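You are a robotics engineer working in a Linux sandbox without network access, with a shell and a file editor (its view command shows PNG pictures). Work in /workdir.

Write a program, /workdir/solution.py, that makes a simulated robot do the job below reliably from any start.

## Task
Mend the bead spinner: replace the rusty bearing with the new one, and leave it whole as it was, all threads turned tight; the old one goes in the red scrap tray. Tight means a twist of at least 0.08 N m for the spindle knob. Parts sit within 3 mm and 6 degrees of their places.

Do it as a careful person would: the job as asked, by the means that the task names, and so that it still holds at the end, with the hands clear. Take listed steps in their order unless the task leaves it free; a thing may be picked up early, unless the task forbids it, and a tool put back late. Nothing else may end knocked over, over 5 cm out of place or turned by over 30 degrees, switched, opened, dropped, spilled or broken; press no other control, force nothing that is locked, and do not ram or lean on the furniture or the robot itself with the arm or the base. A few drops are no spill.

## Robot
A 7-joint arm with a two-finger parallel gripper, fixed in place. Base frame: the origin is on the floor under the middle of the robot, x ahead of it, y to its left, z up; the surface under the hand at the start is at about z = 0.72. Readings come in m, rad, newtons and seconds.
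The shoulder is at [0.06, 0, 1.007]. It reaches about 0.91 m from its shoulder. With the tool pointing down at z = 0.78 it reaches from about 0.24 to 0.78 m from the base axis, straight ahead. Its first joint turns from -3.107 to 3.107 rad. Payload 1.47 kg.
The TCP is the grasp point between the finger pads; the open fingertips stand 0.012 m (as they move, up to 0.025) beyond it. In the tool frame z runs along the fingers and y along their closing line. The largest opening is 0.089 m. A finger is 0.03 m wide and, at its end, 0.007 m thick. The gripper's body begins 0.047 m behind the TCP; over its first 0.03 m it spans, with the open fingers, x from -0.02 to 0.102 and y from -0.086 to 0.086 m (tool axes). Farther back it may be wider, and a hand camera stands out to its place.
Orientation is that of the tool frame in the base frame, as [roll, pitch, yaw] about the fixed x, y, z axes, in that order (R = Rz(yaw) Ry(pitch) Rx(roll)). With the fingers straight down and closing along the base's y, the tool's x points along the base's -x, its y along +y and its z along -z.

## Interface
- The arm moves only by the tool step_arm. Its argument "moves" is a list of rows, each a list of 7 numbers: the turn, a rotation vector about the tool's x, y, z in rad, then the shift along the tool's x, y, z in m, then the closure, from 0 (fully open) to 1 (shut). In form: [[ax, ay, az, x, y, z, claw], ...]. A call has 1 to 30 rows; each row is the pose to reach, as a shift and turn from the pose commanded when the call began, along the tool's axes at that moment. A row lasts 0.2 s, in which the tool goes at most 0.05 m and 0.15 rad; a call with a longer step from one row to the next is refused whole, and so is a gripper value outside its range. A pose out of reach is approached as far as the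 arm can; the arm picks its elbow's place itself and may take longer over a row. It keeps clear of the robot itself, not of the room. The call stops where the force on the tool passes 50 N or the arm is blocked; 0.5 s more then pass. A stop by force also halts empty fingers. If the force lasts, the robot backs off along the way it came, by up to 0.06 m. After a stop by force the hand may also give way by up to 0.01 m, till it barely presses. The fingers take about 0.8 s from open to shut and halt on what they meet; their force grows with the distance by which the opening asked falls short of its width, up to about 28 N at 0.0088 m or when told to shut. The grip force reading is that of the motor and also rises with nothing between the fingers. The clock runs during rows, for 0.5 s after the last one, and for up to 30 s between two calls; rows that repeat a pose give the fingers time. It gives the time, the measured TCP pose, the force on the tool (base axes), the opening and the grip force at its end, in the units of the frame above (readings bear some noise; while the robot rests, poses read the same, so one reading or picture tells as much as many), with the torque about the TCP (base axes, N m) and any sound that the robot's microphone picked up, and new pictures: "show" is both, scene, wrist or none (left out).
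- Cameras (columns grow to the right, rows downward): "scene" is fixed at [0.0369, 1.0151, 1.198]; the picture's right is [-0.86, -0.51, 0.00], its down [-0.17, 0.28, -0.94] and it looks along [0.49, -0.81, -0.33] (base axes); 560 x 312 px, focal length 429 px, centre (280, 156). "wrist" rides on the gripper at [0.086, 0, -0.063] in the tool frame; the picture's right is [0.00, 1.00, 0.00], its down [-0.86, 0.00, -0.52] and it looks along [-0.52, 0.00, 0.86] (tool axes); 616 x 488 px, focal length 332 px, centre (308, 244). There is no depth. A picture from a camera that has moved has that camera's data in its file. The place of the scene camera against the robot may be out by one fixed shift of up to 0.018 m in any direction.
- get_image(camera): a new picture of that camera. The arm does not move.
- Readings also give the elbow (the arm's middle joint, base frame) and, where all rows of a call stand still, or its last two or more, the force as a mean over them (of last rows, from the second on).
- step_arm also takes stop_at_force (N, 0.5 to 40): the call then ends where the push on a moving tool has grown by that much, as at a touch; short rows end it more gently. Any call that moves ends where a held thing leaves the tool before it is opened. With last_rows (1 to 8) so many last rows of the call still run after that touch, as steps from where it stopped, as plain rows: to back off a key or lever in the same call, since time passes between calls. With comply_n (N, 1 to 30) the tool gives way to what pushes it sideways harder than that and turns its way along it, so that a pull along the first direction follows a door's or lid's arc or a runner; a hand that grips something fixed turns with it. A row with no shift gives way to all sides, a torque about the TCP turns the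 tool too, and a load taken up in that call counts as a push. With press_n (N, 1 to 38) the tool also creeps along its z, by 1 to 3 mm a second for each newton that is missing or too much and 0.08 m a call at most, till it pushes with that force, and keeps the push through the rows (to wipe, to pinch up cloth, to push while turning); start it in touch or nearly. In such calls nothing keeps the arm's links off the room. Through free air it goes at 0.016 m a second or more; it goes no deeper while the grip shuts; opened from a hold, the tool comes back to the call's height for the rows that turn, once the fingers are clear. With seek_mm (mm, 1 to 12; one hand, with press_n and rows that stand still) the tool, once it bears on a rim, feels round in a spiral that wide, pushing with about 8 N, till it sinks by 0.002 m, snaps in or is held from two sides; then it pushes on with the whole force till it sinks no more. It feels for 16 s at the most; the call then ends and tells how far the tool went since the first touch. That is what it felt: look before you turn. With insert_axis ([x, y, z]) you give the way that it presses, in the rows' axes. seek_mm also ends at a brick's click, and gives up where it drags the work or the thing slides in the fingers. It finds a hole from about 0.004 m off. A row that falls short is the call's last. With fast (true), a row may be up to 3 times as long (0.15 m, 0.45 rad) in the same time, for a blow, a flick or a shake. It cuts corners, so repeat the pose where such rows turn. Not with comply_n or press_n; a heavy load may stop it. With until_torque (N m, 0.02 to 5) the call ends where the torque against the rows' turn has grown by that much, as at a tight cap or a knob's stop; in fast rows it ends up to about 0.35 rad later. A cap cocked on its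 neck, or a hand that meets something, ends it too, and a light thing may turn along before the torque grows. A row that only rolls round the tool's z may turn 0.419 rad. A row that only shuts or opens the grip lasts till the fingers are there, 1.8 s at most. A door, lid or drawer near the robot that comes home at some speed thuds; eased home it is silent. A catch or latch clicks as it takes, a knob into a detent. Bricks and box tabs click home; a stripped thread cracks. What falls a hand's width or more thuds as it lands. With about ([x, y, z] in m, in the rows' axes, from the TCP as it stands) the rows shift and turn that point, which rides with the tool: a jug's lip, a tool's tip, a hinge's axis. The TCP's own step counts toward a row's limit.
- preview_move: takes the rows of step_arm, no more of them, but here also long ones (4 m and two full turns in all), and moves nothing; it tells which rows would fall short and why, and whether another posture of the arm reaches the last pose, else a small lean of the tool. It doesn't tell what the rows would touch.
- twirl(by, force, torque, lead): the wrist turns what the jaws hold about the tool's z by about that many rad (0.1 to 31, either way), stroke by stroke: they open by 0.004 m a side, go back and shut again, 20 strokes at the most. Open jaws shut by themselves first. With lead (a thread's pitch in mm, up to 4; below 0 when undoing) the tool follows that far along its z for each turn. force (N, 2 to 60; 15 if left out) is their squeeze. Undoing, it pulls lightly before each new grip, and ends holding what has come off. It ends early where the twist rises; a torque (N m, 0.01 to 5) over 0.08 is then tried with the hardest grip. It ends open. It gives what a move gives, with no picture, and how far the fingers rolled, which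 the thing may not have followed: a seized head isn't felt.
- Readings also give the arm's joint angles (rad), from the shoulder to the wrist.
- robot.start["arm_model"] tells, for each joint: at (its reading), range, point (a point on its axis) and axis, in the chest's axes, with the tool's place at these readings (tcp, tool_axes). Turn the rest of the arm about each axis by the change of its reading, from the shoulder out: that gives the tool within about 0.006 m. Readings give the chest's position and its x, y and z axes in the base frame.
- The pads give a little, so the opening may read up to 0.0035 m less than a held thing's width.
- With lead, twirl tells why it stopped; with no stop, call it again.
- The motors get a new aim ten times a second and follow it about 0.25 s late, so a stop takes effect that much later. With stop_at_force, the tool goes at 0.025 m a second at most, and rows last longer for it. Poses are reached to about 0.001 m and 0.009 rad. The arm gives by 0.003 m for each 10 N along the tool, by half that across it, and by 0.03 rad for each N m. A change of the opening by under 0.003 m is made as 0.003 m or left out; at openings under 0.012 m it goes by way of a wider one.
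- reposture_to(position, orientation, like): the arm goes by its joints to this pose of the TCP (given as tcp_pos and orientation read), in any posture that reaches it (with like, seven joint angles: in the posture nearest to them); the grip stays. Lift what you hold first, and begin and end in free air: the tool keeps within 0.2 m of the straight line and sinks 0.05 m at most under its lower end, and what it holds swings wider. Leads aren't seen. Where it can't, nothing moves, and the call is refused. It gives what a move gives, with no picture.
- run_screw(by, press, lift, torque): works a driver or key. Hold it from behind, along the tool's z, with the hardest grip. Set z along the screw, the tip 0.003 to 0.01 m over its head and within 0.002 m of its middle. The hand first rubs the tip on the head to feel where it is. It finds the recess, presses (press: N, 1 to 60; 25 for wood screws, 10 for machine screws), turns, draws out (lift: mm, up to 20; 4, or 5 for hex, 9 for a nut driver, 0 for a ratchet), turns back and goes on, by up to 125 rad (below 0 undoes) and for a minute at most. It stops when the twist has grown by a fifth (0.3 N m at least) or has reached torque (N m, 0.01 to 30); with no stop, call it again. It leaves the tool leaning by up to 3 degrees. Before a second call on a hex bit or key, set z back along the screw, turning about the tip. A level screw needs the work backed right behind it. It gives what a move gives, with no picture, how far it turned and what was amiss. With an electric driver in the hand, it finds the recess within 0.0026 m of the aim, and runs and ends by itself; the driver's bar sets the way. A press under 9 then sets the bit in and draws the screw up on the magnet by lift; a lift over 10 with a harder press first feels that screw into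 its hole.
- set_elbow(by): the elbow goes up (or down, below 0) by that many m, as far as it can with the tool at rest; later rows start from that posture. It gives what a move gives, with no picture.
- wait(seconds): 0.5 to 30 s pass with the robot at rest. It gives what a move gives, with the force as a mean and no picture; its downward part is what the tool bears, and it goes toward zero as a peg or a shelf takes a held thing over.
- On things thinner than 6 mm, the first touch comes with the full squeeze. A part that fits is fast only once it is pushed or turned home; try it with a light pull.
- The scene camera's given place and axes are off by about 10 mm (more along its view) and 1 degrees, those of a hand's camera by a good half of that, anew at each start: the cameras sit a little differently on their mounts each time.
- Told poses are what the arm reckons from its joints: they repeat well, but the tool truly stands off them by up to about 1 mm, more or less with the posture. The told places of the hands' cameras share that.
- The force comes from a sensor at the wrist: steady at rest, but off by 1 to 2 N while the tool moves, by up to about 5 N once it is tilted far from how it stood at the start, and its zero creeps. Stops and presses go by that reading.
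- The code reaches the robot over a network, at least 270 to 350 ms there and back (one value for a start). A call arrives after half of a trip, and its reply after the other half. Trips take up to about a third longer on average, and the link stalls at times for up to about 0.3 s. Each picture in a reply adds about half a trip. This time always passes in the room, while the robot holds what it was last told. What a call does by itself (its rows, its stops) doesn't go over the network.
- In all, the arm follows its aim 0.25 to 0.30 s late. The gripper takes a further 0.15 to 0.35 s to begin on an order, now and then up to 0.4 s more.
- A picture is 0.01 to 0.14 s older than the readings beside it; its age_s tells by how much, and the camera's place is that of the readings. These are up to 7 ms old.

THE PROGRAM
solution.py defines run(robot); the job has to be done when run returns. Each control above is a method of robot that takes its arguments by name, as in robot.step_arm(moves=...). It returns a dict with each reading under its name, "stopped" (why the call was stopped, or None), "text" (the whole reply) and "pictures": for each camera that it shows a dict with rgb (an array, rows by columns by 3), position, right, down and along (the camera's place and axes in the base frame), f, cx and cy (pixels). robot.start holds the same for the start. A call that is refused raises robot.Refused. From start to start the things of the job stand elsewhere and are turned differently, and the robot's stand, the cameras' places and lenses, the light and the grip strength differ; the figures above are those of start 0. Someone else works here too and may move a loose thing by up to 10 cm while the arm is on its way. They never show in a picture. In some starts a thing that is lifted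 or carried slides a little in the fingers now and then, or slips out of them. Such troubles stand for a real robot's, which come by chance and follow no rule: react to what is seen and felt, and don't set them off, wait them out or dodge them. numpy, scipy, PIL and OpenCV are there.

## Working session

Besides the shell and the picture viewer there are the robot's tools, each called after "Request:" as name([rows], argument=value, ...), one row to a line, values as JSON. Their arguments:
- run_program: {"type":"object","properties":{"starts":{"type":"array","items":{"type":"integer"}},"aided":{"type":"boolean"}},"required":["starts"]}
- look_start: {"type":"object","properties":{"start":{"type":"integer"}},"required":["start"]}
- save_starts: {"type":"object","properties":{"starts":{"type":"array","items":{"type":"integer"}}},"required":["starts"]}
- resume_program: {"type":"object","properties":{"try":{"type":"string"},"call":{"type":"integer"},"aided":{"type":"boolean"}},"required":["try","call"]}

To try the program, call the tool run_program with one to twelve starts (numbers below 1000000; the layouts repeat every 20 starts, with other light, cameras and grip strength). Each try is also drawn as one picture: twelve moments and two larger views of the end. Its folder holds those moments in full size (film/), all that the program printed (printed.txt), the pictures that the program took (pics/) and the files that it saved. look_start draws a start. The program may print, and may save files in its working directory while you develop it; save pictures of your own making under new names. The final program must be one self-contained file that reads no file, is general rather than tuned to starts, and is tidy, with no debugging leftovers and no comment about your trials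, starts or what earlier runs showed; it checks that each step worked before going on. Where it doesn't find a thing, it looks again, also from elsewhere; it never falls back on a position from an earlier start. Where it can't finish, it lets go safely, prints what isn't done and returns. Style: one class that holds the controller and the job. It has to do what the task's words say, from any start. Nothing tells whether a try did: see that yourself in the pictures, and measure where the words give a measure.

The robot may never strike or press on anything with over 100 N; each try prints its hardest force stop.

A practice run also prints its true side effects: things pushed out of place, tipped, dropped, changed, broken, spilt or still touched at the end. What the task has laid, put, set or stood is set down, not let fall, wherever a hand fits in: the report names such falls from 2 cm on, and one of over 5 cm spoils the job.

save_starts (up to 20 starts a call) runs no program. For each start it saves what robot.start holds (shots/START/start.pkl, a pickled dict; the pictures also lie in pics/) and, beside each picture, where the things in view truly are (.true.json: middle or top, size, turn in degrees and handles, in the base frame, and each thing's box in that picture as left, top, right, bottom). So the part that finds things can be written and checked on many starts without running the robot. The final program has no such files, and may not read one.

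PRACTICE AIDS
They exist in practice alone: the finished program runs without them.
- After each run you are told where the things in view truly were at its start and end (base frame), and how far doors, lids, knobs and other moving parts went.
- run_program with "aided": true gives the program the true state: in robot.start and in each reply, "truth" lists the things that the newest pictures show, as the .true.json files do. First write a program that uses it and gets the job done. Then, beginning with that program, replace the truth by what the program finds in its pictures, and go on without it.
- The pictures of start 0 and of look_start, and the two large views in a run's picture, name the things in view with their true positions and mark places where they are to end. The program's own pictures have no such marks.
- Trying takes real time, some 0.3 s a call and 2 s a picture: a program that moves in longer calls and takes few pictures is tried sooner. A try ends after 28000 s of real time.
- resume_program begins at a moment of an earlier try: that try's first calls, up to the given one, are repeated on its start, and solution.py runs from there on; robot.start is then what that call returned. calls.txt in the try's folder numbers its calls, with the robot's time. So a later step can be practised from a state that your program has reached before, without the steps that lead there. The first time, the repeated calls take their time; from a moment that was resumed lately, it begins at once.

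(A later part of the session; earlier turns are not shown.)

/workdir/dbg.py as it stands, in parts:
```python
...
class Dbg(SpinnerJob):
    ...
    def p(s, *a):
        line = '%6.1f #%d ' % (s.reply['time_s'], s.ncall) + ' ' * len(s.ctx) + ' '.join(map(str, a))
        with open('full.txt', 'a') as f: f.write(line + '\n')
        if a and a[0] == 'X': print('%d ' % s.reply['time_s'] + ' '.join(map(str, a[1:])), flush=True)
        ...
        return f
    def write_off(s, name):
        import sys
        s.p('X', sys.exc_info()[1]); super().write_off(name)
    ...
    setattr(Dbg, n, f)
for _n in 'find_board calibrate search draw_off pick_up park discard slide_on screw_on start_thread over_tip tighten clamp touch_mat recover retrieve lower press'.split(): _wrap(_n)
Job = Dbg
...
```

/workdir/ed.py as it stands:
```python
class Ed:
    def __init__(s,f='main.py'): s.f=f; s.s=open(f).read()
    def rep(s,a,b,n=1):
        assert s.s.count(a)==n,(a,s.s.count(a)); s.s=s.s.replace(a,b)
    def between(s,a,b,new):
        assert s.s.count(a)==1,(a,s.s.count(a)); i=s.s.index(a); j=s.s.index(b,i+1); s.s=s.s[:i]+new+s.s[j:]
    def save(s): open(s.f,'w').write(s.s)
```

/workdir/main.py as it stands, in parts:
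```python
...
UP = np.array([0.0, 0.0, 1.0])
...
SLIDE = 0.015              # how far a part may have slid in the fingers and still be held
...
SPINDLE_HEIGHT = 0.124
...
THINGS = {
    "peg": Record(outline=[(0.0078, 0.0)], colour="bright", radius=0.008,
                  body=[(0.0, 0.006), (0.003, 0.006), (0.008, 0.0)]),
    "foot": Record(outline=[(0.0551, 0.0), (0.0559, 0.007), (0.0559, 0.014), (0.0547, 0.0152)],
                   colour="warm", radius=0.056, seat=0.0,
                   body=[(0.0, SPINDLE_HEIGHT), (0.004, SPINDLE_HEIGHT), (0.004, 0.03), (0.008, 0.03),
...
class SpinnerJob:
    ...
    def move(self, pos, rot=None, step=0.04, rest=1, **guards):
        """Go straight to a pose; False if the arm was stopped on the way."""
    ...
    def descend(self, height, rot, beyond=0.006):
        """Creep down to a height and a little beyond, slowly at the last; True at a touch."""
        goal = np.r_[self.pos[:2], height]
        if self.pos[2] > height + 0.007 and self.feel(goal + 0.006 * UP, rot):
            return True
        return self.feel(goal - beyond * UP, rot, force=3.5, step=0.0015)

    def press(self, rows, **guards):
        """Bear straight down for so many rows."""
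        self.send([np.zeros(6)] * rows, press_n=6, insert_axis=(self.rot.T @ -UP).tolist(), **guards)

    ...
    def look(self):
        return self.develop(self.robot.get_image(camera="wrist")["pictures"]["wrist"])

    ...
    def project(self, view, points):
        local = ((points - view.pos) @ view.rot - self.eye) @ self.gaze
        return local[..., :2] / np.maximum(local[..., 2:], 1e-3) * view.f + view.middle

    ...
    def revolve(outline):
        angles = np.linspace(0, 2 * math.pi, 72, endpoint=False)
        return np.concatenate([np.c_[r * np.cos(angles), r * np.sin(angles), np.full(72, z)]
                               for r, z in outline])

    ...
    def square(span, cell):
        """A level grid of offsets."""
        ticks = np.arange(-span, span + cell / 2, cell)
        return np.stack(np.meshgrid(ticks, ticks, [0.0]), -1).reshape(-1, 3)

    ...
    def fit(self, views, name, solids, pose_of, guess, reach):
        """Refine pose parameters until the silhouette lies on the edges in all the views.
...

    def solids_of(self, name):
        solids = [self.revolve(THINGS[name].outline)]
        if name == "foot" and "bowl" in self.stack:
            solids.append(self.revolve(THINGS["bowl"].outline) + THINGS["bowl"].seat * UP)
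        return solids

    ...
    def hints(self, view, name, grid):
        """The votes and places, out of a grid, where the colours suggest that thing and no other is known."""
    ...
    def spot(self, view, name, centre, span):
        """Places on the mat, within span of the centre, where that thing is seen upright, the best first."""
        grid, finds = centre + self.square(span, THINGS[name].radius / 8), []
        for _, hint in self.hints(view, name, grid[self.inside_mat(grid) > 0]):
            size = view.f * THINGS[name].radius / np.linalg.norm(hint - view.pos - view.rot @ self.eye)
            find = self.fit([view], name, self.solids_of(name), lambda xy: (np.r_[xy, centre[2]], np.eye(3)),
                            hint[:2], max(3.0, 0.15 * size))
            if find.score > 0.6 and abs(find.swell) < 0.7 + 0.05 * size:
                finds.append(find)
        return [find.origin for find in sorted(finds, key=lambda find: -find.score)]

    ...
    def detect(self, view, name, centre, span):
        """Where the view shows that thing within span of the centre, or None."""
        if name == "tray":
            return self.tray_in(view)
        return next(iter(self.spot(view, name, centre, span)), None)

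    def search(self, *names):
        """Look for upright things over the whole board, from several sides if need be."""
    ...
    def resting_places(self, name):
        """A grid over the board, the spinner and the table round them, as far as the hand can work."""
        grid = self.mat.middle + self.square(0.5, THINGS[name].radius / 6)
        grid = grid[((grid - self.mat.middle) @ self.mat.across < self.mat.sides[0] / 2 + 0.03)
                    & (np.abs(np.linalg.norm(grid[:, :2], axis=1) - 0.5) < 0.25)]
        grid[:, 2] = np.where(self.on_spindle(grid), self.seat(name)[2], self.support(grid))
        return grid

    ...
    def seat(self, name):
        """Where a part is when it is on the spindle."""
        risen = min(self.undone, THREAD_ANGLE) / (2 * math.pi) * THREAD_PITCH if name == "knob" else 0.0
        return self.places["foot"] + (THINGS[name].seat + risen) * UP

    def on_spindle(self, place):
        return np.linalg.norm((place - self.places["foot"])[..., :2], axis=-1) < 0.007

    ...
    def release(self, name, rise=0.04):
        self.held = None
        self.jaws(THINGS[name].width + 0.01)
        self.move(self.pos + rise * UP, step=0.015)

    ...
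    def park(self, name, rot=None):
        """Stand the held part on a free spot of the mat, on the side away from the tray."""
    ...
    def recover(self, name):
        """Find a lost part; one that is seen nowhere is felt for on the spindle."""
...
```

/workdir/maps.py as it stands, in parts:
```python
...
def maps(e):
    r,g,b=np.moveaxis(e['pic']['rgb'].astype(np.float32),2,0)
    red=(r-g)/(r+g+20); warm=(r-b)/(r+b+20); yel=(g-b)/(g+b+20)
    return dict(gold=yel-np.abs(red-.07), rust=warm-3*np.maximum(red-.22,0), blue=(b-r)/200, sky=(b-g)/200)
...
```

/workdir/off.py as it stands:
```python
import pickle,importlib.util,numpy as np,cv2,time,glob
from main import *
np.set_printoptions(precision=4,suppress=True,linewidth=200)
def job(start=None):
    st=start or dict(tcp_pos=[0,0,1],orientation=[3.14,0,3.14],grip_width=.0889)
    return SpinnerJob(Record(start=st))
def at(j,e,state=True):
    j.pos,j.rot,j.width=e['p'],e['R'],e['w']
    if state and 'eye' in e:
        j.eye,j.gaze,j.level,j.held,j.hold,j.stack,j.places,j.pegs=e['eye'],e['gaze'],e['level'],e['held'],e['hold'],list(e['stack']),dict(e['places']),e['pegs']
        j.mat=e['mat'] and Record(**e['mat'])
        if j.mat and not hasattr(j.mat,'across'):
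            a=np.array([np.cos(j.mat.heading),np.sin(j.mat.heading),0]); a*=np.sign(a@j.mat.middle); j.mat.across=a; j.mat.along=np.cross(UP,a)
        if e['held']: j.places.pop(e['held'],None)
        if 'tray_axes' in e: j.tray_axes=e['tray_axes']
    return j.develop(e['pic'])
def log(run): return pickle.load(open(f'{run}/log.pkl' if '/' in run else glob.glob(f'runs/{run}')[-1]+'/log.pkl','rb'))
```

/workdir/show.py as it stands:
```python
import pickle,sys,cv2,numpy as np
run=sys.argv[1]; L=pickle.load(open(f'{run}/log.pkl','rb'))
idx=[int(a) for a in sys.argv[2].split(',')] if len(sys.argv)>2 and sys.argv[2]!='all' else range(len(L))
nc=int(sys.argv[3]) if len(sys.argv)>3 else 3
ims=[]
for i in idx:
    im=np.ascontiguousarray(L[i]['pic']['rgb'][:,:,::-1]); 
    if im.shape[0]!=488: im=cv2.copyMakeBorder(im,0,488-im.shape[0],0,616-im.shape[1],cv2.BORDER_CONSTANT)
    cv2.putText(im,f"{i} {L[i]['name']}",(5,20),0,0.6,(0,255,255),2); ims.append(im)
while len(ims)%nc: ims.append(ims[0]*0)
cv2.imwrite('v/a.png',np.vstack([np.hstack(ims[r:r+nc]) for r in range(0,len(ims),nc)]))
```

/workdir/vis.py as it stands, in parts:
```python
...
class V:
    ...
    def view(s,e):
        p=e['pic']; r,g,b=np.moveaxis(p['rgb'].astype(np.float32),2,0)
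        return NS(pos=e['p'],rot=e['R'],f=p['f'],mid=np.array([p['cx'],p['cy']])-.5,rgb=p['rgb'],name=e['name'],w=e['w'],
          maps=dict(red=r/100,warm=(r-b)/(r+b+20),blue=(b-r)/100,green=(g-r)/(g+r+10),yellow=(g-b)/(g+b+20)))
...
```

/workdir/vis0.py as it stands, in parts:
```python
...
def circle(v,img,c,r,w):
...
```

```bash
cd /workdir && export OMP_NUM_THREADS=1; python3 - <<'E'
from ed import Ed
e=Ed()
e.rep('''wood = cv2.GaussianBlur(view.maps["warm"], (0, 0), 3)
''','''wood = np.subtract(*(cv2.GaussianBlur(view.maps["warm"], (0, 0), blur) for blur in (3, 10)))
''')
e.rep('''        self.search("foot", "tray", "new bearing")
''','''        self.search("foot", "tray")
        with contextlib.suppress(RuntimeError):
            self.search("new bearing")
''')
e.between('''            for _ in range(4):
                if not self.descend(seated, rot):''','''            self.move(np.r_[self.pos[:2], hover], step=0.006)
        self.park(name)''','''            for _ in range(6):
                if not self.descend(seated, rot):
                    break
                caught = self.pos[2]
                if caught > seated + 0.002:
                    self.press(8, comply_n=1)
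                if self.pos[2] < caught - 0.0015:
                    continue
                if caught < seated + SLIDE:
                    self.stack.append(name)
                    self.release(name, self.level + SPINDLE_HEIGHT + 0.045 - self.pos[2])
                    return True
                self.press(3, seek_mm=4)
''')
e.save()
E
cat > t10.py <<'E'
from off import *
import collections
res=collections.defaultdict(list)
for r in sorted(glob.glob('runs/020_*')):
    L=log(r)
    for i,e in enumerate(L):
        n=e['name']
        if n.startswith('draw_off') or i==len(L)-1:
            j=job(); v=at(j,e)
            for name in (j.stack if i==len(L)-1 else [n.split('/')[0][9:]]):
                s=j.seat(name); j.stack.remove(name) if i<len(L)-1 else None
                st=list(j.stack); j.stack=[m for m in st if THINGS[m].seat<THINGS[name].seat]
                f=j.fit([v],name,j.solids_of(name),lambda xy:(np.r_[xy,s[2]],np.eye(3)),s[:2],4)
                res[n[:8],name].append('%.2f/%.0f'%(f.score,1000*np.linalg.norm(f.origin-s))); j.stack=st
for k,v in res.items(): print(k,' '.join(v[:14]))
E
python3 t10.py; python3 show.py runs/020_start35 -1,44 2
```

```text
('draw_off', 'knob') 0.73/1 0.77/2 0.77/3 0.72/1 0.78/1 0.79/3 0.71/2 0.79/1 0.86/3 0.80/3 0.79/2 0.78/3 0.76/1 0.76/2
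('draw_off', 'sleeve') 0.98/0 0.98/1 0.98/0 1.00/1 0.94/0 0.90/0 0.98/0 0.94/0 0.91/0 0.94/0 1.00/1 0.86/0
('draw_off', 'bowl') 0.83/0 0.84/0 0.87/0 0.85/0 0.86/0 0.86/1 0.83/1 0.85/1 0.85/1 0.84/1 0.85/0 0.84/0 0.85/0
('draw_off', 'old bearing') 1.00/1 1.00/0 1.00/1 1.00/0 1.00/1 1.00/1 1.00/0 1.00/2 1.00/2 0.97/1 1.00/1 0.98/1 1.00/0
('', 'new bearing') 0.19/4 0.37/14 0.14/4 0.19/4 0.37/11 0.07/4 0.18/4 0.21/5 0.19/8 0.14/4 0.19/5 0.15/5
('', 'bowl') 0.78/0 0.80/0 0.79/0 0.74/1 0.77/0 0.78/0 0.75/0 0.77/1 0.77/1 0.76/1 0.77/0 0.76/1
('', 'sleeve') 0.43/1 0.41/1 0.43/1 0.50/1 0.46/1 0.46/1 0.41/1 0.40/2 0.47/1 0.40/2 0.40/1 0.50/1
('', 'knob') 0.77/1 0.81/1 0.74/1 0.68/1 0.79/1 0.82/1 0.79/1 0.76/1 0.79/1 0.76/1 0.79/0 0.78/1
```

View /workdir/v/a.png

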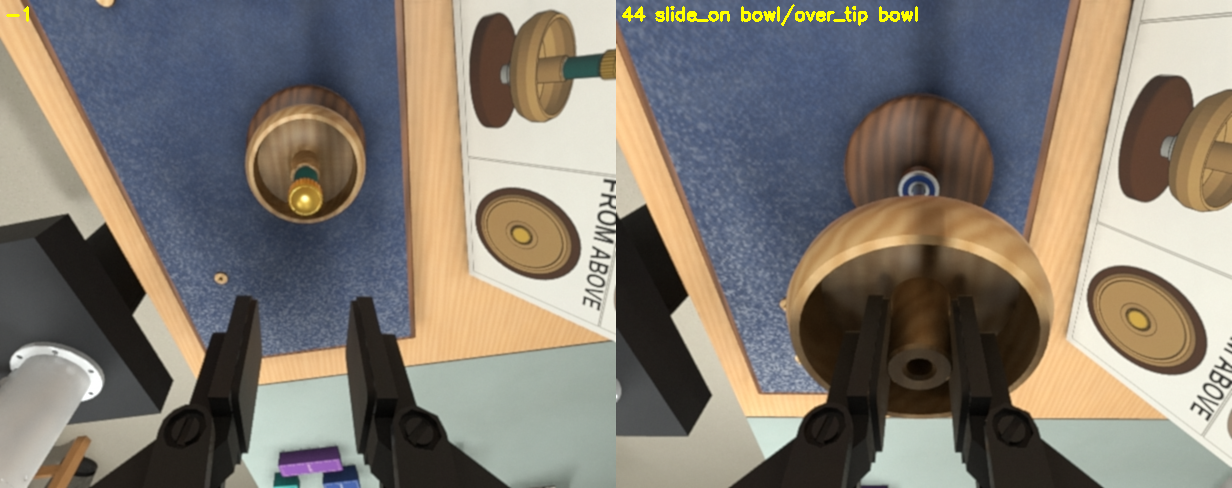

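```bash
cd /workdir && export OMP_NUM_THREADS=1; python3 - <<'E'
from ed import Ed
e=Ed()
e.rep('''                    self.stack.append(name)
                    self.release(name, self.level + SPINDLE_HEIGHT + 0.045 - self.pos[2])
                    return True
''','''                    self.release(name, hover - self.pos[2])
                    return self.confirm(name)
''')
e.rep('''    def start_thread(self):
''','''    def confirm(self, name):
        """True if a part that was let go on the spindle is seen there, or at least nowhere else."""
        if self.detect(self.look(), name, self.seat(name), 0.008) is None:
            self.recover(name)
        else:
            self.stack.append(name)
        return name in self.stack

    def start_thread(self):
''')
e.save()
E
cat > t10.py <<'E'
from off import *
import collections
res=collections.defaultdict(list)
for r in sorted(glob.glob('runs/020_*')+glob.glob('runs/019_*')):
    L=log(r)
    for i,e in enumerate(L):
        n=e['name']
        if n.startswith('draw_off') and 'knob' not in n:
            j=job(); v=at(j,e); name=n.split('/')[0][9:]
            s=j.seat(name); j.stack.remove(name)
            f=j.detect(v,name,s+[.003,-.003,0],.008)
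            res[name].append('MISS' if f is None else '%.0f'%(1000*np.linalg.norm(f-s)))
for k,v in res.items(): print(k,' '.join(v))
E
python3 t10.py
```

```text
sleeve 1 0 0 0 1 0 0 1 0 1 0 0 0 0 0 0 1 0
bowl 0 0 MISS 0 0 MISS 0 MISS 0 0 0 MISS 1 MISS MISS 1 1 MISS 0 0
old bearing 0 1 1 1 MISS MISS MISS MISS MISS MISS MISS MISS MISS MISS MISS MISS 1 0 1 1 1 0 1 0 1 1 0 2 2 1 1 1 0
```

```bash
cd /workdir && export OMP_NUM_THREADS=1; cat > t10.py <<'E'
from off import *
for r in sorted(glob.glob('runs/020_*')):
    L=log(r)
    for i,e in enumerate(L):
        n=e['name']
        if n.startswith('draw_off bowl'):
            j=job(); v=at(j,e); name='bowl'
            s=j.seat(name); j.stack.remove(name); c=s+[.003,-.003,0]
            H=j.hints(v,name,c+j.square(.008,.0485/8)); out=[]
            for w,h in H:
                size=v.f*.0485/np.linalg.norm(h-v.pos-v.rot@j.eye)
                for reach in (.15*size,8):
                    f=j.fit([v],name,j.solids_of(name),lambda xy:(np.r_[xy,s[2]],np.eye(3)),h[:2],reach)
                    out.append('%.2f %s r%.0f s%.2f w%.1f e%.0f'%(w,((h-s)*1000).round(),reach,f.score,f.swell,1000*np.linalg.norm(f.origin-s)))
            print(r[-2:],out)
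E
python3 t10.py
```

```text
28 ['0.84 [1. 7. 0.] r11 s0.33 w-0.4 e4', '0.84 [1. 7. 0.] r8 s0.82 w-0.2 e0']
29 ['0.73 [-5.  1.  0.] r10 s0.84 w-0.2 e0', '0.73 [-5.  1.  0.] r8 s0.84 w-0.2 e0']
30 ['0.68 [1. 7. 0.] r10 s0.87 w0.2 e0', '0.68 [1. 7. 0.] r8 s0.87 w0.2 e0']
31 ['0.72 [1. 7. 0.] r10 s0.85 w-0.2 e0', '0.72 [1. 7. 0.] r8 s0.85 w-0.2 e0']
32 ['0.84 [1. 7. 0.] r11 s0.35 w-0.4 e3', '0.84 [1. 7. 0.] r8 s0.86 w-0.2 e0']
33 ['0.69 [-5.  1.  0.] r10 s0.86 w0.1 e1', '0.69 [-5.  1.  0.] r8 s0.86 w0.1 e1']
34 ['0.82 [1. 7. 0.] r11 s0.33 w-0.1 e4', '0.82 [1. 7. 0.] r8 s0.32 w-0.1 e4']
35 ['0.73 [1. 7. 0.] r11 s0.31 w-0.3 e4', '0.73 [1. 7. 0.] r8 s0.85 w-0.3 e1']
35 ['0.71 [1. 7. 0.] r11 s0.85 w-0.4 e1', '0.71 [1. 7. 0.] r8 s0.85 w-0.4 e1']
36 ['0.77 [1. 7. 0.] r10 s0.84 w-0.5 e1', '0.77 [1. 7. 0.] r8 s0.84 w-0.5 e1']
37 ['0.80 [1. 7. 0.] r11 s0.32 w0.2 e4', '0.80 [1. 7. 0.] r8 s0.85 w0.3 e0']
38 ['0.71 [1. 7. 0.] r11 s0.84 w0.9 e0', '0.71 [1. 7. 0.] r8 s0.84 w0.9 e0']
39 ['0.77 [1. 7. 0.] r11 s0.85 w0.2 e0', '0.77 [1. 7. 0.] r8 s0.85 w0.2 e0']
```

```bash
cd /workdir && export OMP_NUM_THREADS=1; python3 - <<'E'
from ed import Ed
e=Ed()
e.rep('''        if self.detect(self.look(), name, self.seat(name), 0.008) is None:
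            self.recover(name)
        else:
            self.stack.append(name)
        return name in self.stack
''','''        find = self.fit_upright(self.look(), name, self.seat(name), 8)
        if find.score > 0.6 and self.on_spindle(find.origin):
            self.stack.append(name)
        else:
            self.recover(name)
        return name in self.stack
''')
e.rep('''            find = self.fit([view], name, self.solids_of(name), lambda xy: (np.r_[xy, centre[2]], np.eye(3)),
                            hint[:2], max(3.0, 0.15 * size))
''','''            find = self.fit_upright(view, name, hint, max(3.0, 0.15 * size))
''')
e.rep('''    def solids_of(self, name):
''','''    def fit_upright(self, view, name, near, reach):
        """Fit a thing that stands upright at a known height."""
        return self.fit([view], name, self.solids_of(name), lambda xy: (np.r_[xy, near[2]], np.eye(3)), near[:2], reach)

    def solids_of(self, name):
''')
e.save()
s=open('dbg.py').read()
s=s.replace("retrieve lower press'.split()","retrieve lower press confirm'.split()")
s=s.replace("    def write_off","""    def fit_upright(s, view, name, near, reach):
        f = super().fit_upright(view, name, near, reach)
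        if s.ctx[-1:] == ['confirm ' + name]: s.p('X' if f.score < .7 else '', 'confirm', name, 's%.2f' % f.score, ((f.origin - near) * 1000).round())
        return f
    def write_off""")
open('dbg.py','w').write(s)
E
cat > t10.py <<'E'
from off import *
import collections
res=collections.defaultdict(list)
for r in sorted(glob.glob('runs/020_*')+glob.glob('runs/019_*')):
    L=log(r)
    for i,e in enumerate(L):
        n=e['name']
        if n.startswith('draw_off') and 'knob' not in n:
            j=job(); v=at(j,e); name=n.split('/')[0][9:]
            s=j.seat(name); j.stack.remove(name)
            f=j.fit_upright(v,name,s+[.001,-.001,0],8)
            res[name].append('%.1f/%.0f'%(f.score,1000*np.linalg.norm(f.origin-s)))
            if name=='bowl': f=j.fit_upright(v,'sleeve',j.seat('sleeve'),8); res['nosleeve'].append('%.1f'%f.score)
            if name=='old bearing': f=j.fit_upright(v,'bowl',j.seat('bowl'),8); res['nobowl'].append('%.1f'%f.score)
for k,v in res.items(): print(k,' '.join(v))
E
python3 t10.py
```

```text
sleeve 0.9/1 1.0/0 1.0/0 0.9/0 1.0/1 0.9/0 1.0/0 1.0/1 1.0/0 1.0/1 0.9/0 0.9/0 1.0/0 0.9/0 0.9/0 0.9/0 1.0/1 0.9/0
bowl 0.8/0 0.8/0 0.8/1 0.9/0 0.9/0 0.9/1 0.8/0 0.8/0 0.8/0 0.9/0 0.9/0 0.9/0 0.9/1 0.8/1 0.9/1 0.8/1 0.8/1 0.8/0 0.8/0 0.8/0
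nosleeve 0.0 0.0 0.0 0.0 0.0 0.0 0.0 0.0 0.0 0.0 0.0 0.0 0.0 0.0 0.0 0.0 0.0 0.0 0.0 0.0
old bearing 1.0/0 1.0/1 1.0/1 1.0/1 0.2/1 0.2/1 0.2/2 0.2/3 0.2/3 0.1/2 0.2/3 0.1/2 0.2/2 0.1/1 0.2/1 0.2/4 1.0/1 1.0/0 1.0/1 1.0/1 1.0/1 1.0/0 1.0/1 1.0/0 1.0/1 1.0/1 1.0/0 1.0/2 1.0/2 1.0/1 1.0/1 1.0/1 1.0/0
nobowl 0.1 0.1 0.1 0.1 0.1 0.1 0.1 0.1 0.1 0.1 0.1 0.1 0.1 0.1 0.1 0.1 0.0 0.1 0.0 0.0 0.0 0.0 0.1 0.1 0.1 0.1 0.1 0.0 0.1 0.0 0.1 0.0 0.0
```

```bash
cd /workdir; cat main.py dbg.py x3.py > solution.py; python3 -c "import solution"
```

```text
(no output)
```

Request:
run_program(starts=[40,41,42,43,44,45,46,47,48,49], aided=true)

```text
start 40: the program ran to its end; ended at 1577 s after 723 calls; force stops 0; side effects: none; picture: runs/021_start40/film.png
truly, at the start (base frame, m): new bearing middle [0.355, 0.404, 0.753], turned -90.0 degrees; spinner bowl middle [0.485, 0.264, 0.806], turned -90.0 degrees; twirl grip middle [0.485, 0.264, 0.842], turned -90.0 degrees; spindle knob middle [0.485, 0.264, 0.867], turned -90.0 degrees; red scrap tray top [0.495, 0.464, 0.748], turned 90.0 degrees
truly, at the end (base frame, m): new bearing middle [0.355, 0.404, 0.753], turned -90.0 degrees; spinner bowl middle [0.431, 0.053, 0.765], turned -74.0 degrees; twirl grip middle [0.431, 0.053, 0.801], turned -74.0 degrees; spindle knob middle [0.432, 0.028, 0.757], turned -46.0 degrees; rusty bearing middle [0.485, 0.264, 0.779], turned -91.0 degrees; red scrap tray top [0.495, 0.464, 0.748], turned 90.0 degrees; spinner foot middle [0.485, 0.264, 0.806], turned -90.0 degrees; bead spinner project board middle [0.435, 0.264, 0.737], turned -90.0 degrees
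283 DROP ('knob', 'S')
285 the knob slipped out of the fingers
322 pic 21 nofit off 2 t0
338 pic 25 seen [  2 -48   7] t90 s0.66 err 52 t0
363 clamp knob False w 0.0307
396 pic 34 nofit off 1 t0
413 pic 38 seen [-11 -47   9] t90 s0.67 err 49 t0
435 clamp knob False w 0.0307
469 pic 47 nofit off 2 t0
486 pic 51 seen [  1 -48   7] t90 s0.73 err 52 t0
509 clamp knob False w 0.0316
543 pic 60 seen [ -5 -26  52] t90 s0.61 err 2 t0
624 pic 70 seen [ -54 -238   13] t90 s0.50 err 2 t0
641 clamp knob False w 0.0307
677 pic 80 seen [ -53 -238   11] t90 s0.51 err 2 t0
695 clamp knob False w 0.0336
732 pic 90 seen [ -53 -238   11] t90 s0.46 err 2 t0
750 clamp knob False w 0.0336
786 pic 100 seen [ -55 -236   11] t90 s0.49 err 3 t0
806 clamp knob False w 0.0328
841 pic 110 seen [ -53 -236   12] t90 s0.52 err 2 t0
860 clamp knob False w 0.0331
897 pic 120 seen [ -54 -238   11] t127 s0.55 err 2 t0
918 clamp knob False w 0.0336
955 pic 130 seen [ -53 -237   11] t90 s0.53 err 3 t0
974 clamp knob False w 0.0307
1010 pic 140 seen [ -53 -237   10] t127 s0.50 err 4 t0
1030 clamp knob False w 0.0328
1068 pic 150 seen [ -53 -237   11] t90 s0.48 err 3 t0
1087 clamp knob False w 0.0307
1124 pic 160 seen [ -53 -237   11] t90 s0.50 err 3 t0
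1143 clamp knob False w 0.0328
1178 pic 170 seen [ -54 -236    7] t90 s0.48 err 6 t0
1195 clamp knob False w 0.0336
1232 pic 180 seen [ -54 -237   12] t90 s0.51 err 2 t0
1250 clamp knob False w 0.0336
1286 pic 190 seen [ -53 -237   12] t90 s0.51 err 2 t0
1304 clamp knob False w 0.0331
1340 pic 200 seen [ -56 -235   10] t90 s0.44 err 4 t0
1358 clamp knob False w 0.0316
1393 pic 210 seen [ -53 -236   11] t90 s0.55 err 2 t0
1411 clamp knob False w 0.0331
1447 pic 220 seen [ -53 -236   11] t90 s0.53 err 3 t0
1465 clamp knob False w 0.0328
1502 pic 230 seen [ -55 -234   10] t90 s0.48 err 4 t0
1520 clamp knob False w 0.0331
1555 pic 240 seen [ -52 -236   12] t90 s0.50 err 2 t0
1573 clamp knob False w 0.0313
Stopped: the knob could not be handled. Not done: take the knob off; take the sleeve off; take the bowl off; put the rusty bearing in the tray; fit the new bearing; put the bowl back; put the sleeve back; screw the knob tight.
1575 END over_t0 press0 pick_u0 recove22 retrie22

start 41: the program ran to its end; ended at 1082 s after 413 calls; force stops 0; side effects: none; picture: runs/021_start41/film.png
truly, at the start (base frame, m): new bearing middle [0.305, 0.304, 0.753], turned -90.0 degrees; spinner bowl middle [0.435, 0.164, 0.806], turned -90.0 degrees; twirl grip middle [0.435, 0.164, 0.842], turned -90.0 degrees; spindle knob middle [0.435, 0.164, 0.867], turned -90.0 degrees; red scrap tray top [0.445, 0.364, 0.748], turned 90.0 degrees; spinner foot middle [0.435, 0.164, 0.806], turned -90.0 degrees; bead spinner project board middle [0.385, 0.164, 0.737], turned -90.0 degrees; red scrap tray middle [0.445, 0.364, 0.756], turned -90.0 degrees; bead spinner leaflet middle [0.707, 0.212, 0.853], turned -89.0 degrees
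truly, at the end (base frame, m): spinner bowl middle [0.434, 0.164, 0.806], turned -82.0 degrees; twirl grip middle [0.434, 0.164, 0.842], turned -77.0 degrees; spindle knob middle [0.435, 0.164, 0.867], turned -103.0 degrees; rusty bearing middle [0.446, 0.365, 0.753], turned -59.0 degrees; red scrap tray top [0.445, 0.364, 0.748], turned 90.0 degrees; spinner foot middle [0.435, 0.164, 0.806], turned -90.0 degrees; bead spinner project board middle [0.385, 0.164, 0.737], turned -90.0 degrees; red scrap tray middle [0.445, 0.364, 0.756], turned -90.0 degrees; bead spinner leaflet middle [0.707, 0.212, 0.853], turned -89.0 degrees
423 the new bearing slipped out of the fingers
460 pic 28 seen [-56  43   5] t0 s1.00 err 1 t180
541 pic 37 seen [-120   50    5] t0 s0.88 err 1 t180
609 DROP ('bowl', 'M')
611 the bowl slipped out of the fingers
645 pic 51 seen [ -20 -145   17] t0 s0.81 err 4 t0
743 DROP ('knob', 'M')
744 the knob slipped out of the fingers
781 pic 67 seen [ -51 -323  -13] t90 s0.94 err 0 t90
858 pic 76 seen [ -56 -242    9] t0 s0.77 err 2 t0
1075 tighten True w 0.0221 T 0.2 undone 0.2
The spinner is mended.
1080 END over_t7 press3 pick_u7 recove5 retrie2

start 42: the program ran to its end; ended at 1537 s after 707 calls; force stops 0; side effects: none; picture: runs/021_start42/film.png
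truly, at the start (base frame, m): new bearing middle [0.355, 0.454, 0.753], turned -90.0 degrees; spinner bowl middle [0.485, 0.314, 0.806], turned -90.0 degrees; twirl grip middle [0.485, 0.314, 0.842], turned -90.0 degrees; spindle knob middle [0.485, 0.314, 0.867], turned -90.0 degrees; red scrap tray top [0.495, 0.514, 0.748], turned 90.0 degrees; spinner foot middle [0.485, 0.314, 0.806], turned -90.0 degrees; bead spinner project board middle [0.435, 0.314, 0.737], turned -90.0 degrees; red scrap tray middle [0.495, 0.514, 0.756], turned -90.0 degrees; bead spinner leaflet middle [0.757, 0.359, 0.853], turned -102.0 degrees
truly, at the end (base frame, m): new bearing middle [0.355, 0.454, 0.753], turned -90.0 degrees; spinner bowl middle [0.431, 0.099, 0.765], turned -77.0 degrees; twirl grip middle [0.431, 0.099, 0.801], turned -77.0 degrees; spindle knob middle [0.431, 0.075, 0.757], turned -10.0 degrees; rusty bearing middle [0.486, 0.314, 0.779], turned -90.0 degrees; red scrap tray top [0.495, 0.514, 0.748], turned 90.0 degrees; spinner foot middle [0.485, 0.314, 0.806], turned -90.0 degrees; bead spinner project board middle [0.435, 0.314, 0.737], turned -90.0 degrees
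289 DROP ('knob', 'S')
291 the knob slipped out of the fingers
327 pic 21 seen [ -5 -26  50] t150 s0.78 err 4 t0
410 pic 31 seen [ -55 -240    8] t90 s0.53 err 5 t0
427 clamp knob False w 0.0308
465 pic 41 seen [ -54 -238   13] t90 s0.48 err 2 t0
482 clamp knob False w 0.0327
519 pic 51 seen [ -56 -236   10] t90 s0.52 err 5 t0
538 clamp knob False w 0.0327
575 pic 61 seen [ -54 -239   12] t90 s0.55 err 2 t0
593 clamp knob False w 0.0319
629 pic 71 seen [ -54 -239   12] t90 s0.53 err 2 t0
649 clamp knob False w 0.0308
685 pic 81 seen [ -55 -239    7] t90 s0.55 err 6 t0
703 clamp knob False w 0.0323
741 pic 91 seen [ -53 -239   12] t90 s0.52 err 2 t0
759 clamp knob False w 0.0327
798 pic 101 seen [ -54 -239   12] t90 s0.53 err 1 t0
818 clamp knob False w 0.0312
854 pic 111 seen [ -53 -238   10] t127 s0.54 err 3 t0
873 clamp knob False w 0.0331
909 pic 121 seen [ -53 -239   10] t127 s0.58 err 4 t0
927 clamp knob False w 0.0331
963 pic 131 seen [ -54 -239   13] t90 s0.54 err 1 t0
982 clamp knob False w 0.0312
1019 pic 141 seen [ -55 -239    9] t90 s0.54 err 4 t0
1037 clamp knob False w 0.0334
1075 pic 151 seen [ -56 -237    9] t90 s0.48 err 4 t0
1094 clamp knob False w 0.0334
1131 pic 161 seen [ -54 -238   13] t90 s0.49 err 1 t0
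1149 clamp knob False w 0.0308
1185 pic 171 seen [ -54 -238   12] t90 s0.52 err 2 t0
1202 clamp knob False w 0.0334
1240 pic 181 seen [ -55 -239   12] t90 s0.52 err 2 t0
1258 clamp knob False w 0.0315
1296 pic 191 seen [ -57 -236   10] t90 s0.50 err 4 t0
1315 clamp knob False w 0.0312
1353 pic 201 seen [ -54 -237   13] t90 s0.54 err 1 t0
1369 clamp knob False w 0.0334
1406 pic 211 seen [ -54 -239   11] t90 s0.51 err 3 t0
1425 clamp knob False w 0.0308
1460 pic 221 seen [ -54 -238   12] t90 s0.53 err 1 t0
1478 clamp knob False w 0.0327
1515 pic 231 seen [ -54 -238   12] t90 s0.55 err 2 t0
1533 clamp knob False w 0.0334
Stopped: the knob could not be handled. Not done: take the knob off; take the sleeve off; take the bowl off; put the rusty bearing in the tray; fit the new bearing; put the bowl back; put the sleeve back; screw the knob tight.
1536 END over_t0 press0 pick_u0 recove22 retrie22

start 43: the program ran to its end; ended at 1028 s after 396 calls; force stops 0; side effects: none; picture: runs/021_start43/film.png
truly, at the start (base frame, m): new bearing middle [0.405, 0.354, 0.753], turned -90.0 degrees; spinner bowl middle [0.535, 0.214, 0.806], turned -90.0 degrees; twirl grip middle [0.535, 0.214, 0.842], turned -90.0 degrees; spindle knob middle [0.535, 0.214, 0.867], turned -90.0 degrees; red scrap tray top [0.545, 0.414, 0.748], turned 90.0 degrees
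truly, at the end (base frame, m): spinner bowl middle [0.534, 0.213, 0.806], turned -94.0 degrees; twirl grip middle [0.535, 0.213, 0.842], turned -92.0 degrees; spindle knob middle [0.534, 0.213, 0.867], turned -88.0 degrees; rusty bearing middle [0.547, 0.415, 0.753], turned -62.0 degrees; red scrap tray top [0.545, 0.414, 0.748], turned 90.0 degrees; spinner foot middle [0.534, 0.213, 0.806], turned -91.0 degrees; bead spinner project board middle [0.485, 0.214, 0.737], turned -90.0 degrees; red scrap tray middle [0.545, 0.414, 0.756], turned -90.0 degrees; bead spinner leaflet middle [0.808, 0.224, 0.853], turned -99.0 degrees
274 DROP ('knob', 'S')
275 the knob slipped out of the fingers
310 pic 21 seen [ -46 -197   11] t90 s0.91 err 1 t90
388 pic 30 seen [ -57 -240   10] t0 s0.77 err 2 t0
407 clamp knob False w 0.0319
578 DROP ('new bearing', 'M')
580 the new bearing slipped out of the fingers
617 pic 49 seen [-132  146   11] t32 s1.00 err 1 t32
691 pic 58 seen [-121   50    5] t0 s1.00 err 0 t0
1022 tighten True w 0.0216 T 0.18 undone 0.2
The spinner is mended.
1027 END over_t5 press3 pick_u6 recove4 retrie2

start 44: the program ran to its end; ended at 1514 s after 713 calls; force stops 0; side effects: none; picture: runs/021_start44/film.png
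truly, at the start (base frame, m): new bearing middle [0.355, 0.354, 0.753], turned -90.0 degrees; spinner bowl middle [0.485, 0.214, 0.806], turned -90.0 degrees; twirl grip middle [0.485, 0.214, 0.842], turned -90.0 degrees; spindle knob middle [0.485, 0.214, 0.867], turned -90.0 degrees; red scrap tray top [0.495, 0.414, 0.748], turned 90.0 degrees; spinner foot middle [0.485, 0.214, 0.806], turned -90.0 degrees; bead spinner project board middle [0.435, 0.214, 0.737], turned -90.0 degrees
truly, at the end (base frame, m): new bearing middle [0.355, 0.354, 0.753], turned -90.0 degrees; spinner bowl middle [0.433, -0.004, 0.765], turned -72.0 degrees; twirl grip middle [0.434, -0.007, 0.801], turned -75.0 degrees; spindle knob middle [0.433, -0.031, 0.757], turned -64.0 degrees; rusty bearing middle [0.485, 0.214, 0.779], turned -90.0 degrees; red scrap tray top [0.495, 0.414, 0.748], turned 90.0 degrees; spinner foot middle [0.485, 0.214, 0.806], turned -90.0 degrees; bead spinner project board middle [0.435, 0.214, 0.737], turned -90.0 degrees
275 DROP ('knob', 'S')
277 the knob slipped out of the fingers
312 pic 21 seen [ -9 -24  54] t127 s0.60 err 1 t0
389 pic 31 seen [ -56 -241   10] t90 s0.50 err 3 t0
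407 clamp knob False w 0.0312
442 pic 41 seen [ -55 -239   14] t90 s0.55 err 2 t0
461 clamp knob False w 0.032
497 pic 51 seen [ -56 -240    8] t90 s0.48 err 4 t0
515 clamp knob False w 0.0332
552 pic 61 seen [ -54 -240   13] t90 s0.49 err 1 t0
570 clamp knob False w 0.0328
604 pic 71 seen [ -57 -237   10] t90 s0.43 err 3 t0
621 clamp knob False w 0.0308
654 pic 81 seen [ -54 -238   14] t90 s0.47 err 2 t0
674 clamp knob False w 0.0308
710 pic 91 seen [ -54 -240   11] t90 s0.49 err 2 t0
729 clamp knob False w 0.0316
778 pic 103 seen [ -52 -242   12] t90 s0.45 err 2 t0
800 clamp knob False w 0.032
836 pic 113 seen [ -52 -245   13] t90 s0.52 err 2 t0
854 clamp knob False w 0.0332
890 pic 123 seen [ -54 -244    8] t90 s0.48 err 5 t0
909 clamp knob False w 0.0328
944 pic 133 seen [ -52 -244   13] t90 s0.47 err 1 t0
963 clamp knob False w 0.0328
1000 pic 143 seen [ -52 -243   14] t90 s0.45 err 2 t0
1021 clamp knob False w 0.0308
1059 pic 153 seen [ -52 -244   14] t90 s0.48 err 2 t0
1078 clamp knob False w 0.0316
1116 pic 163 seen [ -53 -242   11] t90 s0.41 err 3 t0
1137 clamp knob False w 0.0324
1173 pic 173 seen [ -54 -242   10] t90 s0.44 err 3 t0
1192 clamp knob False w 0.0308
1226 pic 183 seen [ -54 -243    9] t90 s0.44 err 3 t0
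1244 clamp knob False w 0.0328
1278 pic 193 seen [ -52 -245   12] t90 s0.49 err 1 t0
1295 clamp knob False w 0.0335
1333 pic 203 seen [ -52 -244   11] t90 s0.48 err 2 t0
1351 clamp knob False w 0.0335
1387 pic 213 seen [ -53 -244    8] t90 s0.48 err 5 t0
1406 clamp knob False w 0.032
1441 pic 223 seen [ -54 -245    9] t90 s0.49 err 4 t0
1458 clamp knob False w 0.0312
1494 pic 233 seen [ -53 -244   14] t90 s0.46 err 2 t0
1511 clamp knob False w 0.0312
Stopped: the knob could not be handled. Not done: take the knob off; take the sleeve off; take the bowl off; put the rusty bearing in the tray; fit the new bearing; put the bowl back; put the sleeve back; screw the knob tight.
1513 END over_t0 press0 pick_u0 recove22 retrie22

start 45: the program ran to its end; ended at 896 s after 325 calls; force stops 0; side effects: none; picture: runs/021_start45/film.png
truly, at the start (base frame, m): new bearing middle [0.355, 0.354, 0.753], turned -90.0 degrees; spinner bowl middle [0.485, 0.214, 0.806], turned -90.0 degrees; twirl grip middle [0.485, 0.214, 0.842], turned -90.0 degrees; spindle knob middle [0.485, 0.214, 0.867], turned -90.0 degrees; red scrap tray top [0.495, 0.414, 0.748], turned 90.0 degrees; red scrap tray middle [0.495, 0.414, 0.756], turned -90.0 degrees; bead spinner project board middle [0.435, 0.214, 0.737], turned -90.0 degrees; spinner foot middle [0.485, 0.214, 0.806], turned -90.0 degrees
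truly, at the end (base frame, m): spinner bowl middle [0.486, 0.214, 0.806], turned -90.0 degrees; twirl grip middle [0.485, 0.214, 0.842], turned -93.0 degrees; spindle knob middle [0.485, 0.214, 0.867], turned -139.0 degrees; rusty bearing middle [0.496, 0.413, 0.753], turned -48.0 degrees; red scrap tray top [0.495, 0.414, 0.748], turned 90.0 degrees; spinner foot middle [0.485, 0.214, 0.806], turned -90.0 degrees; bead spinner project board middle [0.435, 0.214, 0.737], turned -90.0 degrees; bead spinner leaflet middle [0.74, 0.184, 0.853], turned -99.0 degrees; red scrap tray middle [0.495, 0.414, 0.756], turned -90.0 degrees
273 DROP ('knob', 'S')
275 the knob slipped out of the fingers
308 pic 21 seen [ -62 -246   12] t90 s0.94 err 1 t90
381 pic 30 seen [ -55 -242   10] t0 s0.65 err 2 t0
500 DROP ('old bearing', 'S')
501 the old bearing slipped out of the fingers
890 tighten True w 0.0219 T 0.22 undone 0.2
The spinner is mended.
895 END over_t4 press4 pick_u5 recove2 retrie1

start 46: the program ran to its end; ended at 877 s after 306 calls; force stops 0; side effects: none; picture: runs/021_start46/film.png
truly, at the start (base frame, m): new bearing middle [0.355, 0.404, 0.753], turned -90.0 degrees; spinner bowl middle [0.485, 0.264, 0.806], turned -90.0 degrees; twirl grip middle [0.485, 0.264, 0.842], turned -90.0 degrees; spindle knob middle [0.485, 0.264, 0.867], turned -90.0 degrees; red scrap tray top [0.495, 0.464, 0.748], turned 90.0 degrees
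truly, at the end (base frame, m): spinner bowl middle [0.484, 0.264, 0.806], turned -91.0 degrees; twirl grip middle [0.484, 0.264, 0.842], turned -90.0 degrees; spindle knob middle [0.485, 0.264, 0.867], turned -75.0 degrees; rusty bearing middle [0.494, 0.466, 0.753], turned -53.0 degrees; red scrap tray top [0.495, 0.464, 0.748], turned 90.0 degrees; spinner foot middle [0.485, 0.264, 0.806], turned -91.0 degrees; bead spinner project board middle [0.435, 0.264, 0.737], turned -90.0 degrees; bead spinner leaflet middle [0.737, 0.306, 0.853], turned -97.0 degrees; red scrap tray middle [0.495, 0.464, 0.756], turned -90.0 degrees
481 DROP ('bowl', 'M')
483 the bowl slipped out of the fingers
518 pic 32 seen [ -21 -144   20] t0 s0.99 err 1 t0
613 DROP ('knob', 'M')
614 the knob slipped out of the fingers
653 pic 48 seen [ -52 -165   10] t0 s0.78 err 2 t0
870 tighten True w 0.022 T 0.15 undone 0.6
The spinner is mended.
876 END over_t6 press1 pick_u6 recove2 retrie0

start 47: the program ran to its end; ended at 599 s after 240 calls; force stops 0; side effects: none; picture: runs/021_start47/film.png
truly, at the start (base frame, m): new bearing middle [0.355, 0.454, 0.753], turned -90.0 degrees; spinner bowl middle [0.485, 0.314, 0.806], turned -90.0 degrees; twirl grip middle [0.485, 0.314, 0.842], turned -90.0 degrees; spindle knob middle [0.485, 0.314, 0.867], turned -90.0 degrees; red scrap tray top [0.495, 0.514, 0.748], turned 90.0 degrees; spinner foot middle [0.485, 0.314, 0.806], turned -90.0 degrees; bead spinner project board middle [0.435, 0.314, 0.737], turned -90.0 degrees; red scrap tray middle [0.495, 0.514, 0.756], turned -90.0 degrees
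truly, at the end (base frame, m): new bearing middle [0.355, 0.454, 0.753], turned -90.0 degrees; spinner bowl middle [0.485, 0.314, 0.806], turned -91.0 degrees; twirl grip middle [0.485, 0.314, 0.842], turned -91.0 degrees; spindle knob middle [0.852, 0.145, 0.731], turned 20.0 degrees; red scrap tray top [0.495, 0.514, 0.748], turned 90.0 degrees; spinner foot middle [0.485, 0.314, 0.806], turned -90.0 degrees; bead spinner project board middle [0.435, 0.314, 0.737], turned -90.0 degrees; bead spinner leaflet middle [0.773, 0.414, 0.853], turned -96.0 degrees; red scrap tray middle [0.495, 0.514, 0.756], turned -90.0 degrees
279 DROP ('knob', 'S')
281 the knob slipped out of the fingers
317 pic 21 nofit off 349 t90
334 pic 25 nofit off 330 t90
351 pic 29 nofit off 356 t90
367 pic 33 nofit off 325 t90
383 clamp knob False w 0.0319
395 clamp knob False w 0.0319
395 the knob is not on the spindle
431 pic 44 nofit off 349 t90
447 pic 48 nofit off 330 t90
463 pic 52 nofit off 358 t90
480 pic 56 nofit off 325 t90
497 clamp knob False w 0.0319
509 clamp knob False w 0.0319
509 the knob is not on the spindle
544 pic 67 nofit off 349 t90
561 pic 71 nofit off 330 t90
578 pic 75 nofit off 359 t90
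594 pic 79 nofit off 323 t90
Stopped: the knob is nowhere to be found. Not done: take the knob off; take the sleeve off; take the bowl off; put the rusty bearing in the tray; fit the new bearing; put the bowl back; put the sleeve back; screw the knob tight.
598 END over_t0 press0 pick_u0 recove3 retrie0

start 48: the program ran to its end; ended at 1445 s after 675 calls; force stops 0; side effects: none; picture: runs/021_start48/film.png
truly, at the start (base frame, m): new bearing middle [0.355, 0.404, 0.753], turned -90.0 degrees; spinner bowl middle [0.485, 0.264, 0.806], turned -90.0 degrees; twirl grip middle [0.485, 0.264, 0.842], turned -90.0 degrees; spindle knob middle [0.485, 0.264, 0.867], turned -90.0 degrees; red scrap tray top [0.495, 0.464, 0.748], turned 90.0 degrees; spinner foot middle [0.485, 0.264, 0.806], turned -90.0 degrees; bead spinner project board middle [0.435, 0.264, 0.737], turned -90.0 degrees
truly, at the end (base frame, m): new bearing middle [0.355, 0.404, 0.753], turned -90.0 degrees; spinner bowl middle [0.429, 0.052, 0.765], turned -67.0 degrees; twirl grip middle [0.429, 0.052, 0.801], turned -67.0 degrees; spindle knob middle [0.429, 0.026, 0.757], turned -56.0 degrees; rusty bearing middle [0.485, 0.264, 0.779], turned -90.0 degrees; red scrap tray top [0.495, 0.464, 0.748], turned 90.0 degrees; spinner foot middle [0.485, 0.264, 0.806], turned -90.0 degrees; bead spinner project board middle [0.435, 0.264, 0.737], turned -90.0 degrees; bead spinner leaflet middle [0.747, 0.261, 0.853], turned -95.0 degrees
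277 DROP ('knob', 'S')
279 the knob slipped out of the fingers
315 pic 21 seen [ -7 -27  54] t90 s0.69 err 2 t0
394 pic 31 seen [ -57 -239    9] t90 s0.52 err 4 t0
411 clamp knob False w 0.0329
449 pic 41 seen [ -56 -240   12] t90 s0.52 err 2 t0
466 clamp knob False w 0.0336
501 pic 51 seen [ -56 -239   12] t90 s0.56 err 2 t0
519 clamp knob False w 0.0333
556 pic 61 seen [ -56 -238    8] t90 s0.54 err 4 t0
575 clamp knob False w 0.0308
611 pic 71 seen [ -57 -238    8] t90 s0.50 err 4 t0
628 clamp knob False w 0.0315
665 pic 81 seen [ -56 -238    8] t90 s0.50 err 4 t0
683 clamp knob False w 0.0333
719 pic 91 seen [ -56 -238    9] t90 s0.49 err 4 t0
736 clamp knob False w 0.0329
772 pic 101 seen [ -56 -239   13] t0 s0.52 err 2 t0
779 the knob does not stand where it was
819 pic 112 seen [ -57 -238    8] t90 s0.51 err 4 t0
839 clamp knob False w 0.0308
876 pic 122 seen [ -56 -239   13] t90 s0.52 err 2 t0
896 clamp knob False w 0.0312
930 pic 132 seen [ -55 -238   12] t90 s0.48 err 2 t0
948 clamp knob False w 0.0333
985 pic 142 seen [ -56 -240    9] t90 s0.53 err 4 t0
1002 clamp knob False w 0.0308
1040 pic 152 seen [ -53 -241   12] t90 s0.52 err 2 t0
1058 clamp knob False w 0.0333
1093 pic 162 seen [ -56 -239    8] t90 s0.50 err 5 t0
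1111 clamp knob False w 0.0308
1148 pic 172 seen [ -57 -239    9] t90 s0.50 err 4 t0
1166 clamp knob False w 0.0333
1204 pic 182 seen [ -56 -238   12] t127 s0.50 err 2 t0
1223 clamp knob False w 0.0308
1260 pic 192 seen [ -55 -238   11] t90 s0.53 err 2 t0
1278 clamp knob False w 0.0308
1312 pic 202 seen [ -55 -239   12] t90 s0.52 err 2 t0
1332 clamp knob False w 0.0329
1368 pic 212 seen [ -55 -239   12] t90 s0.48 err 2 t0
1386 clamp knob False w 0.0333
1423 pic 222 seen [ -55 -238   10] t127 s0.55 err 3 t0
1442 clamp knob False w 0.0319
Stopped: the knob could not be handled. Not done: take the knob off; take the sleeve off; take the bowl off; put the rusty bearing in the tray; fit the new bearing; put the bowl back; put the sleeve back; screw the knob tight.
1444 END over_t0 press0 pick_u1 recove21 retrie20

start 49: the program ran to its end; ended at 1155 s after 462 calls; force stops 0; side effects: none; picture: runs/021_start49/film.png
truly, at the start (base frame, m): new bearing middle [0.405, 0.404, 0.753], turned -90.0 degrees; spinner bowl middle [0.535, 0.264, 0.806], turned -90.0 degrees; twirl grip middle [0.535, 0.264, 0.842], turned -90.0 degrees; spindle knob middle [0.535, 0.264, 0.867], turned -90.0 degrees; red scrap tray top [0.545, 0.464, 0.748], turned 90.0 degrees
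truly, at the end (base frame, m): spinner bowl middle [0.535, 0.264, 0.806], turned -87.0 degrees; twirl grip middle [0.535, 0.264, 0.842], turned -81.0 degrees; spindle knob middle [0.535, 0.264, 0.867], turned 172.0 degrees; rusty bearing middle [0.545, 0.464, 0.753], turned -75.0 degrees; red scrap tray top [0.545, 0.464, 0.748], turned 90.0 degrees; spinner foot middle [0.535, 0.264, 0.806], turned -90.0 degrees; bead spinner project board middle [0.485, 0.264, 0.737], turned -90.0 degrees; red scrap tray middle [0.545, 0.464, 0.756], turned -90.0 degrees; bead spinner leaflet middle [0.792, 0.331, 0.853], turned -89.0 degrees
433 DROP ('new bearing', 'M')
434 the new bearing slipped out of the fingers
470 pic 29 seen [-130  148   12] t32 s1.00 err 0 t34
544 pic 38 seen [-119   50    6] t0 s1.00 err 1 t0
649 the sleeve slipped out of the fingers
685 pic 56 seen [  9 -67  17] t0 s0.89 err 2 t0
764 pic 65 seen [  27 -241   16] t0 s0.98 err 1 t0
821 DROP ('knob', 'M')
823 the knob slipped out of the fingers
857 pic 78 seen [ -73 -283   12] t90 s0.86 err 1 t90
929 pic 87 seen [ -57 -242   10] t0 s0.60 err 2 t0
1149 tighten True w 0.0217 T 0.19 undone 0.2
The spinner is mended.
1154 END over_t7 press1 pick_u7 recove6 retrie3
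```

```bash
cd /workdir && export OMP_NUM_THREADS=1
cat > t11.py <<'E'
from off import *
L=log('020_start28'); e=[e for e in L if e['name'].startswith('draw_off bowl')][0]; j=job(); v=at(j,e); c=j.fit_upright(v,'bowl',j.seat('bowl'),6).origin
im=cv2.resize(e['pic']['rgb'][:,:,::-1],None,fx=3,fy=3,interpolation=cv2.INTER_CUBIC)
for r,z,col in ((.041,.031,(0,0,255)),(.0451,.031,(0,255,0)),(.011,.042,(255,0,255))):
    for p in j.project(v,c+j.revolve([(r,z)])): cv2.circle(im,tuple(((p+.5)*3).astype(int)),1,col,-1)
x,y=(j.project(v,c[None]+.03*UP)[0]*3).astype(int); cv2.imwrite('v/a.png',im[max(y-300,0):y+300,x-330:x+330])
for s in (40,42,44,48,41,43,45,46,47,49):
    L=log('021_start%d'%s); k=[i for i,e in enumerate(L) if e['name'].endswith('recover knob')][0]
    out=[]
    for e in L[k:k+4]:
        j=job(); v=at(j,e); H=j.hints(v,'knob',j.resting_places('knob')); T=L[k+7]['T']['knob'][0]
        out+=[(w,'%.2f%s/%.0f'%(w,'B' if h[2]>.785 else '',1000*np.linalg.norm((h-T)[:2]))) for w,h in H]
    print(s,' '.join(o for _,o in sorted(out)[::-1][:7]))
E
python3 t11.py; grep -n "" runs/021_start4[0248]/calls.txt | awk '$2>273 && $2<292' | cut -c1-70 | head -0; grep -H "> recover knob" runs/021_start4[0248]/full.txt | awk -F: '!s[$1]++' | sed 's/  */ /g'
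```

```text
40 0.68B/2 0.49/27 0.47B/4 0.46/71 0.36/64 0.31/96 0.29/75
42 0.62B/3 0.57B/2 0.44/70 0.42/30 0.34/65 0.31/95 0.30/74
44 0.63B/2 0.49B/3 0.48/29 0.41/73 0.40/64 0.34B/34 0.34/77
48 0.68B/1 0.51B/4 0.51/32 0.40/66 0.38/76 0.31/97 0.28/44
41 0.54/4 0.43/276 0.39/299 0.37/262 0.35/375 0.27B/288 0.26/401
43 0.93/4 0.88/8 0.86/1 0.45/141 0.40/159 0.32/255 0.29B/202
45 0.89/2 0.67/7 0.45/211 0.36/192 0.35/234 0.34B/233 0.31/192
46 0.98/1 0.96/2 0.85/1 0.41/119 0.39B/169 0.39/141 0.37/154
47 0.39/349 0.36/330 0.31/356 0.27/325 0.26B/371 0.25/386 0.22/354
49 0.63/4 0.62/26 0.61/3 0.50/249 0.42/232 0.34/345 0.31/268
runs/021_start40/full.txt: 288.6 #67 > recover knob
runs/021_start42/full.txt: 294.2 #69 > recover knob
runs/021_start44/full.txt: 280.4 #67 > recover knob
runs/021_start48/full.txt: 282.0 #67 > recover knob
```

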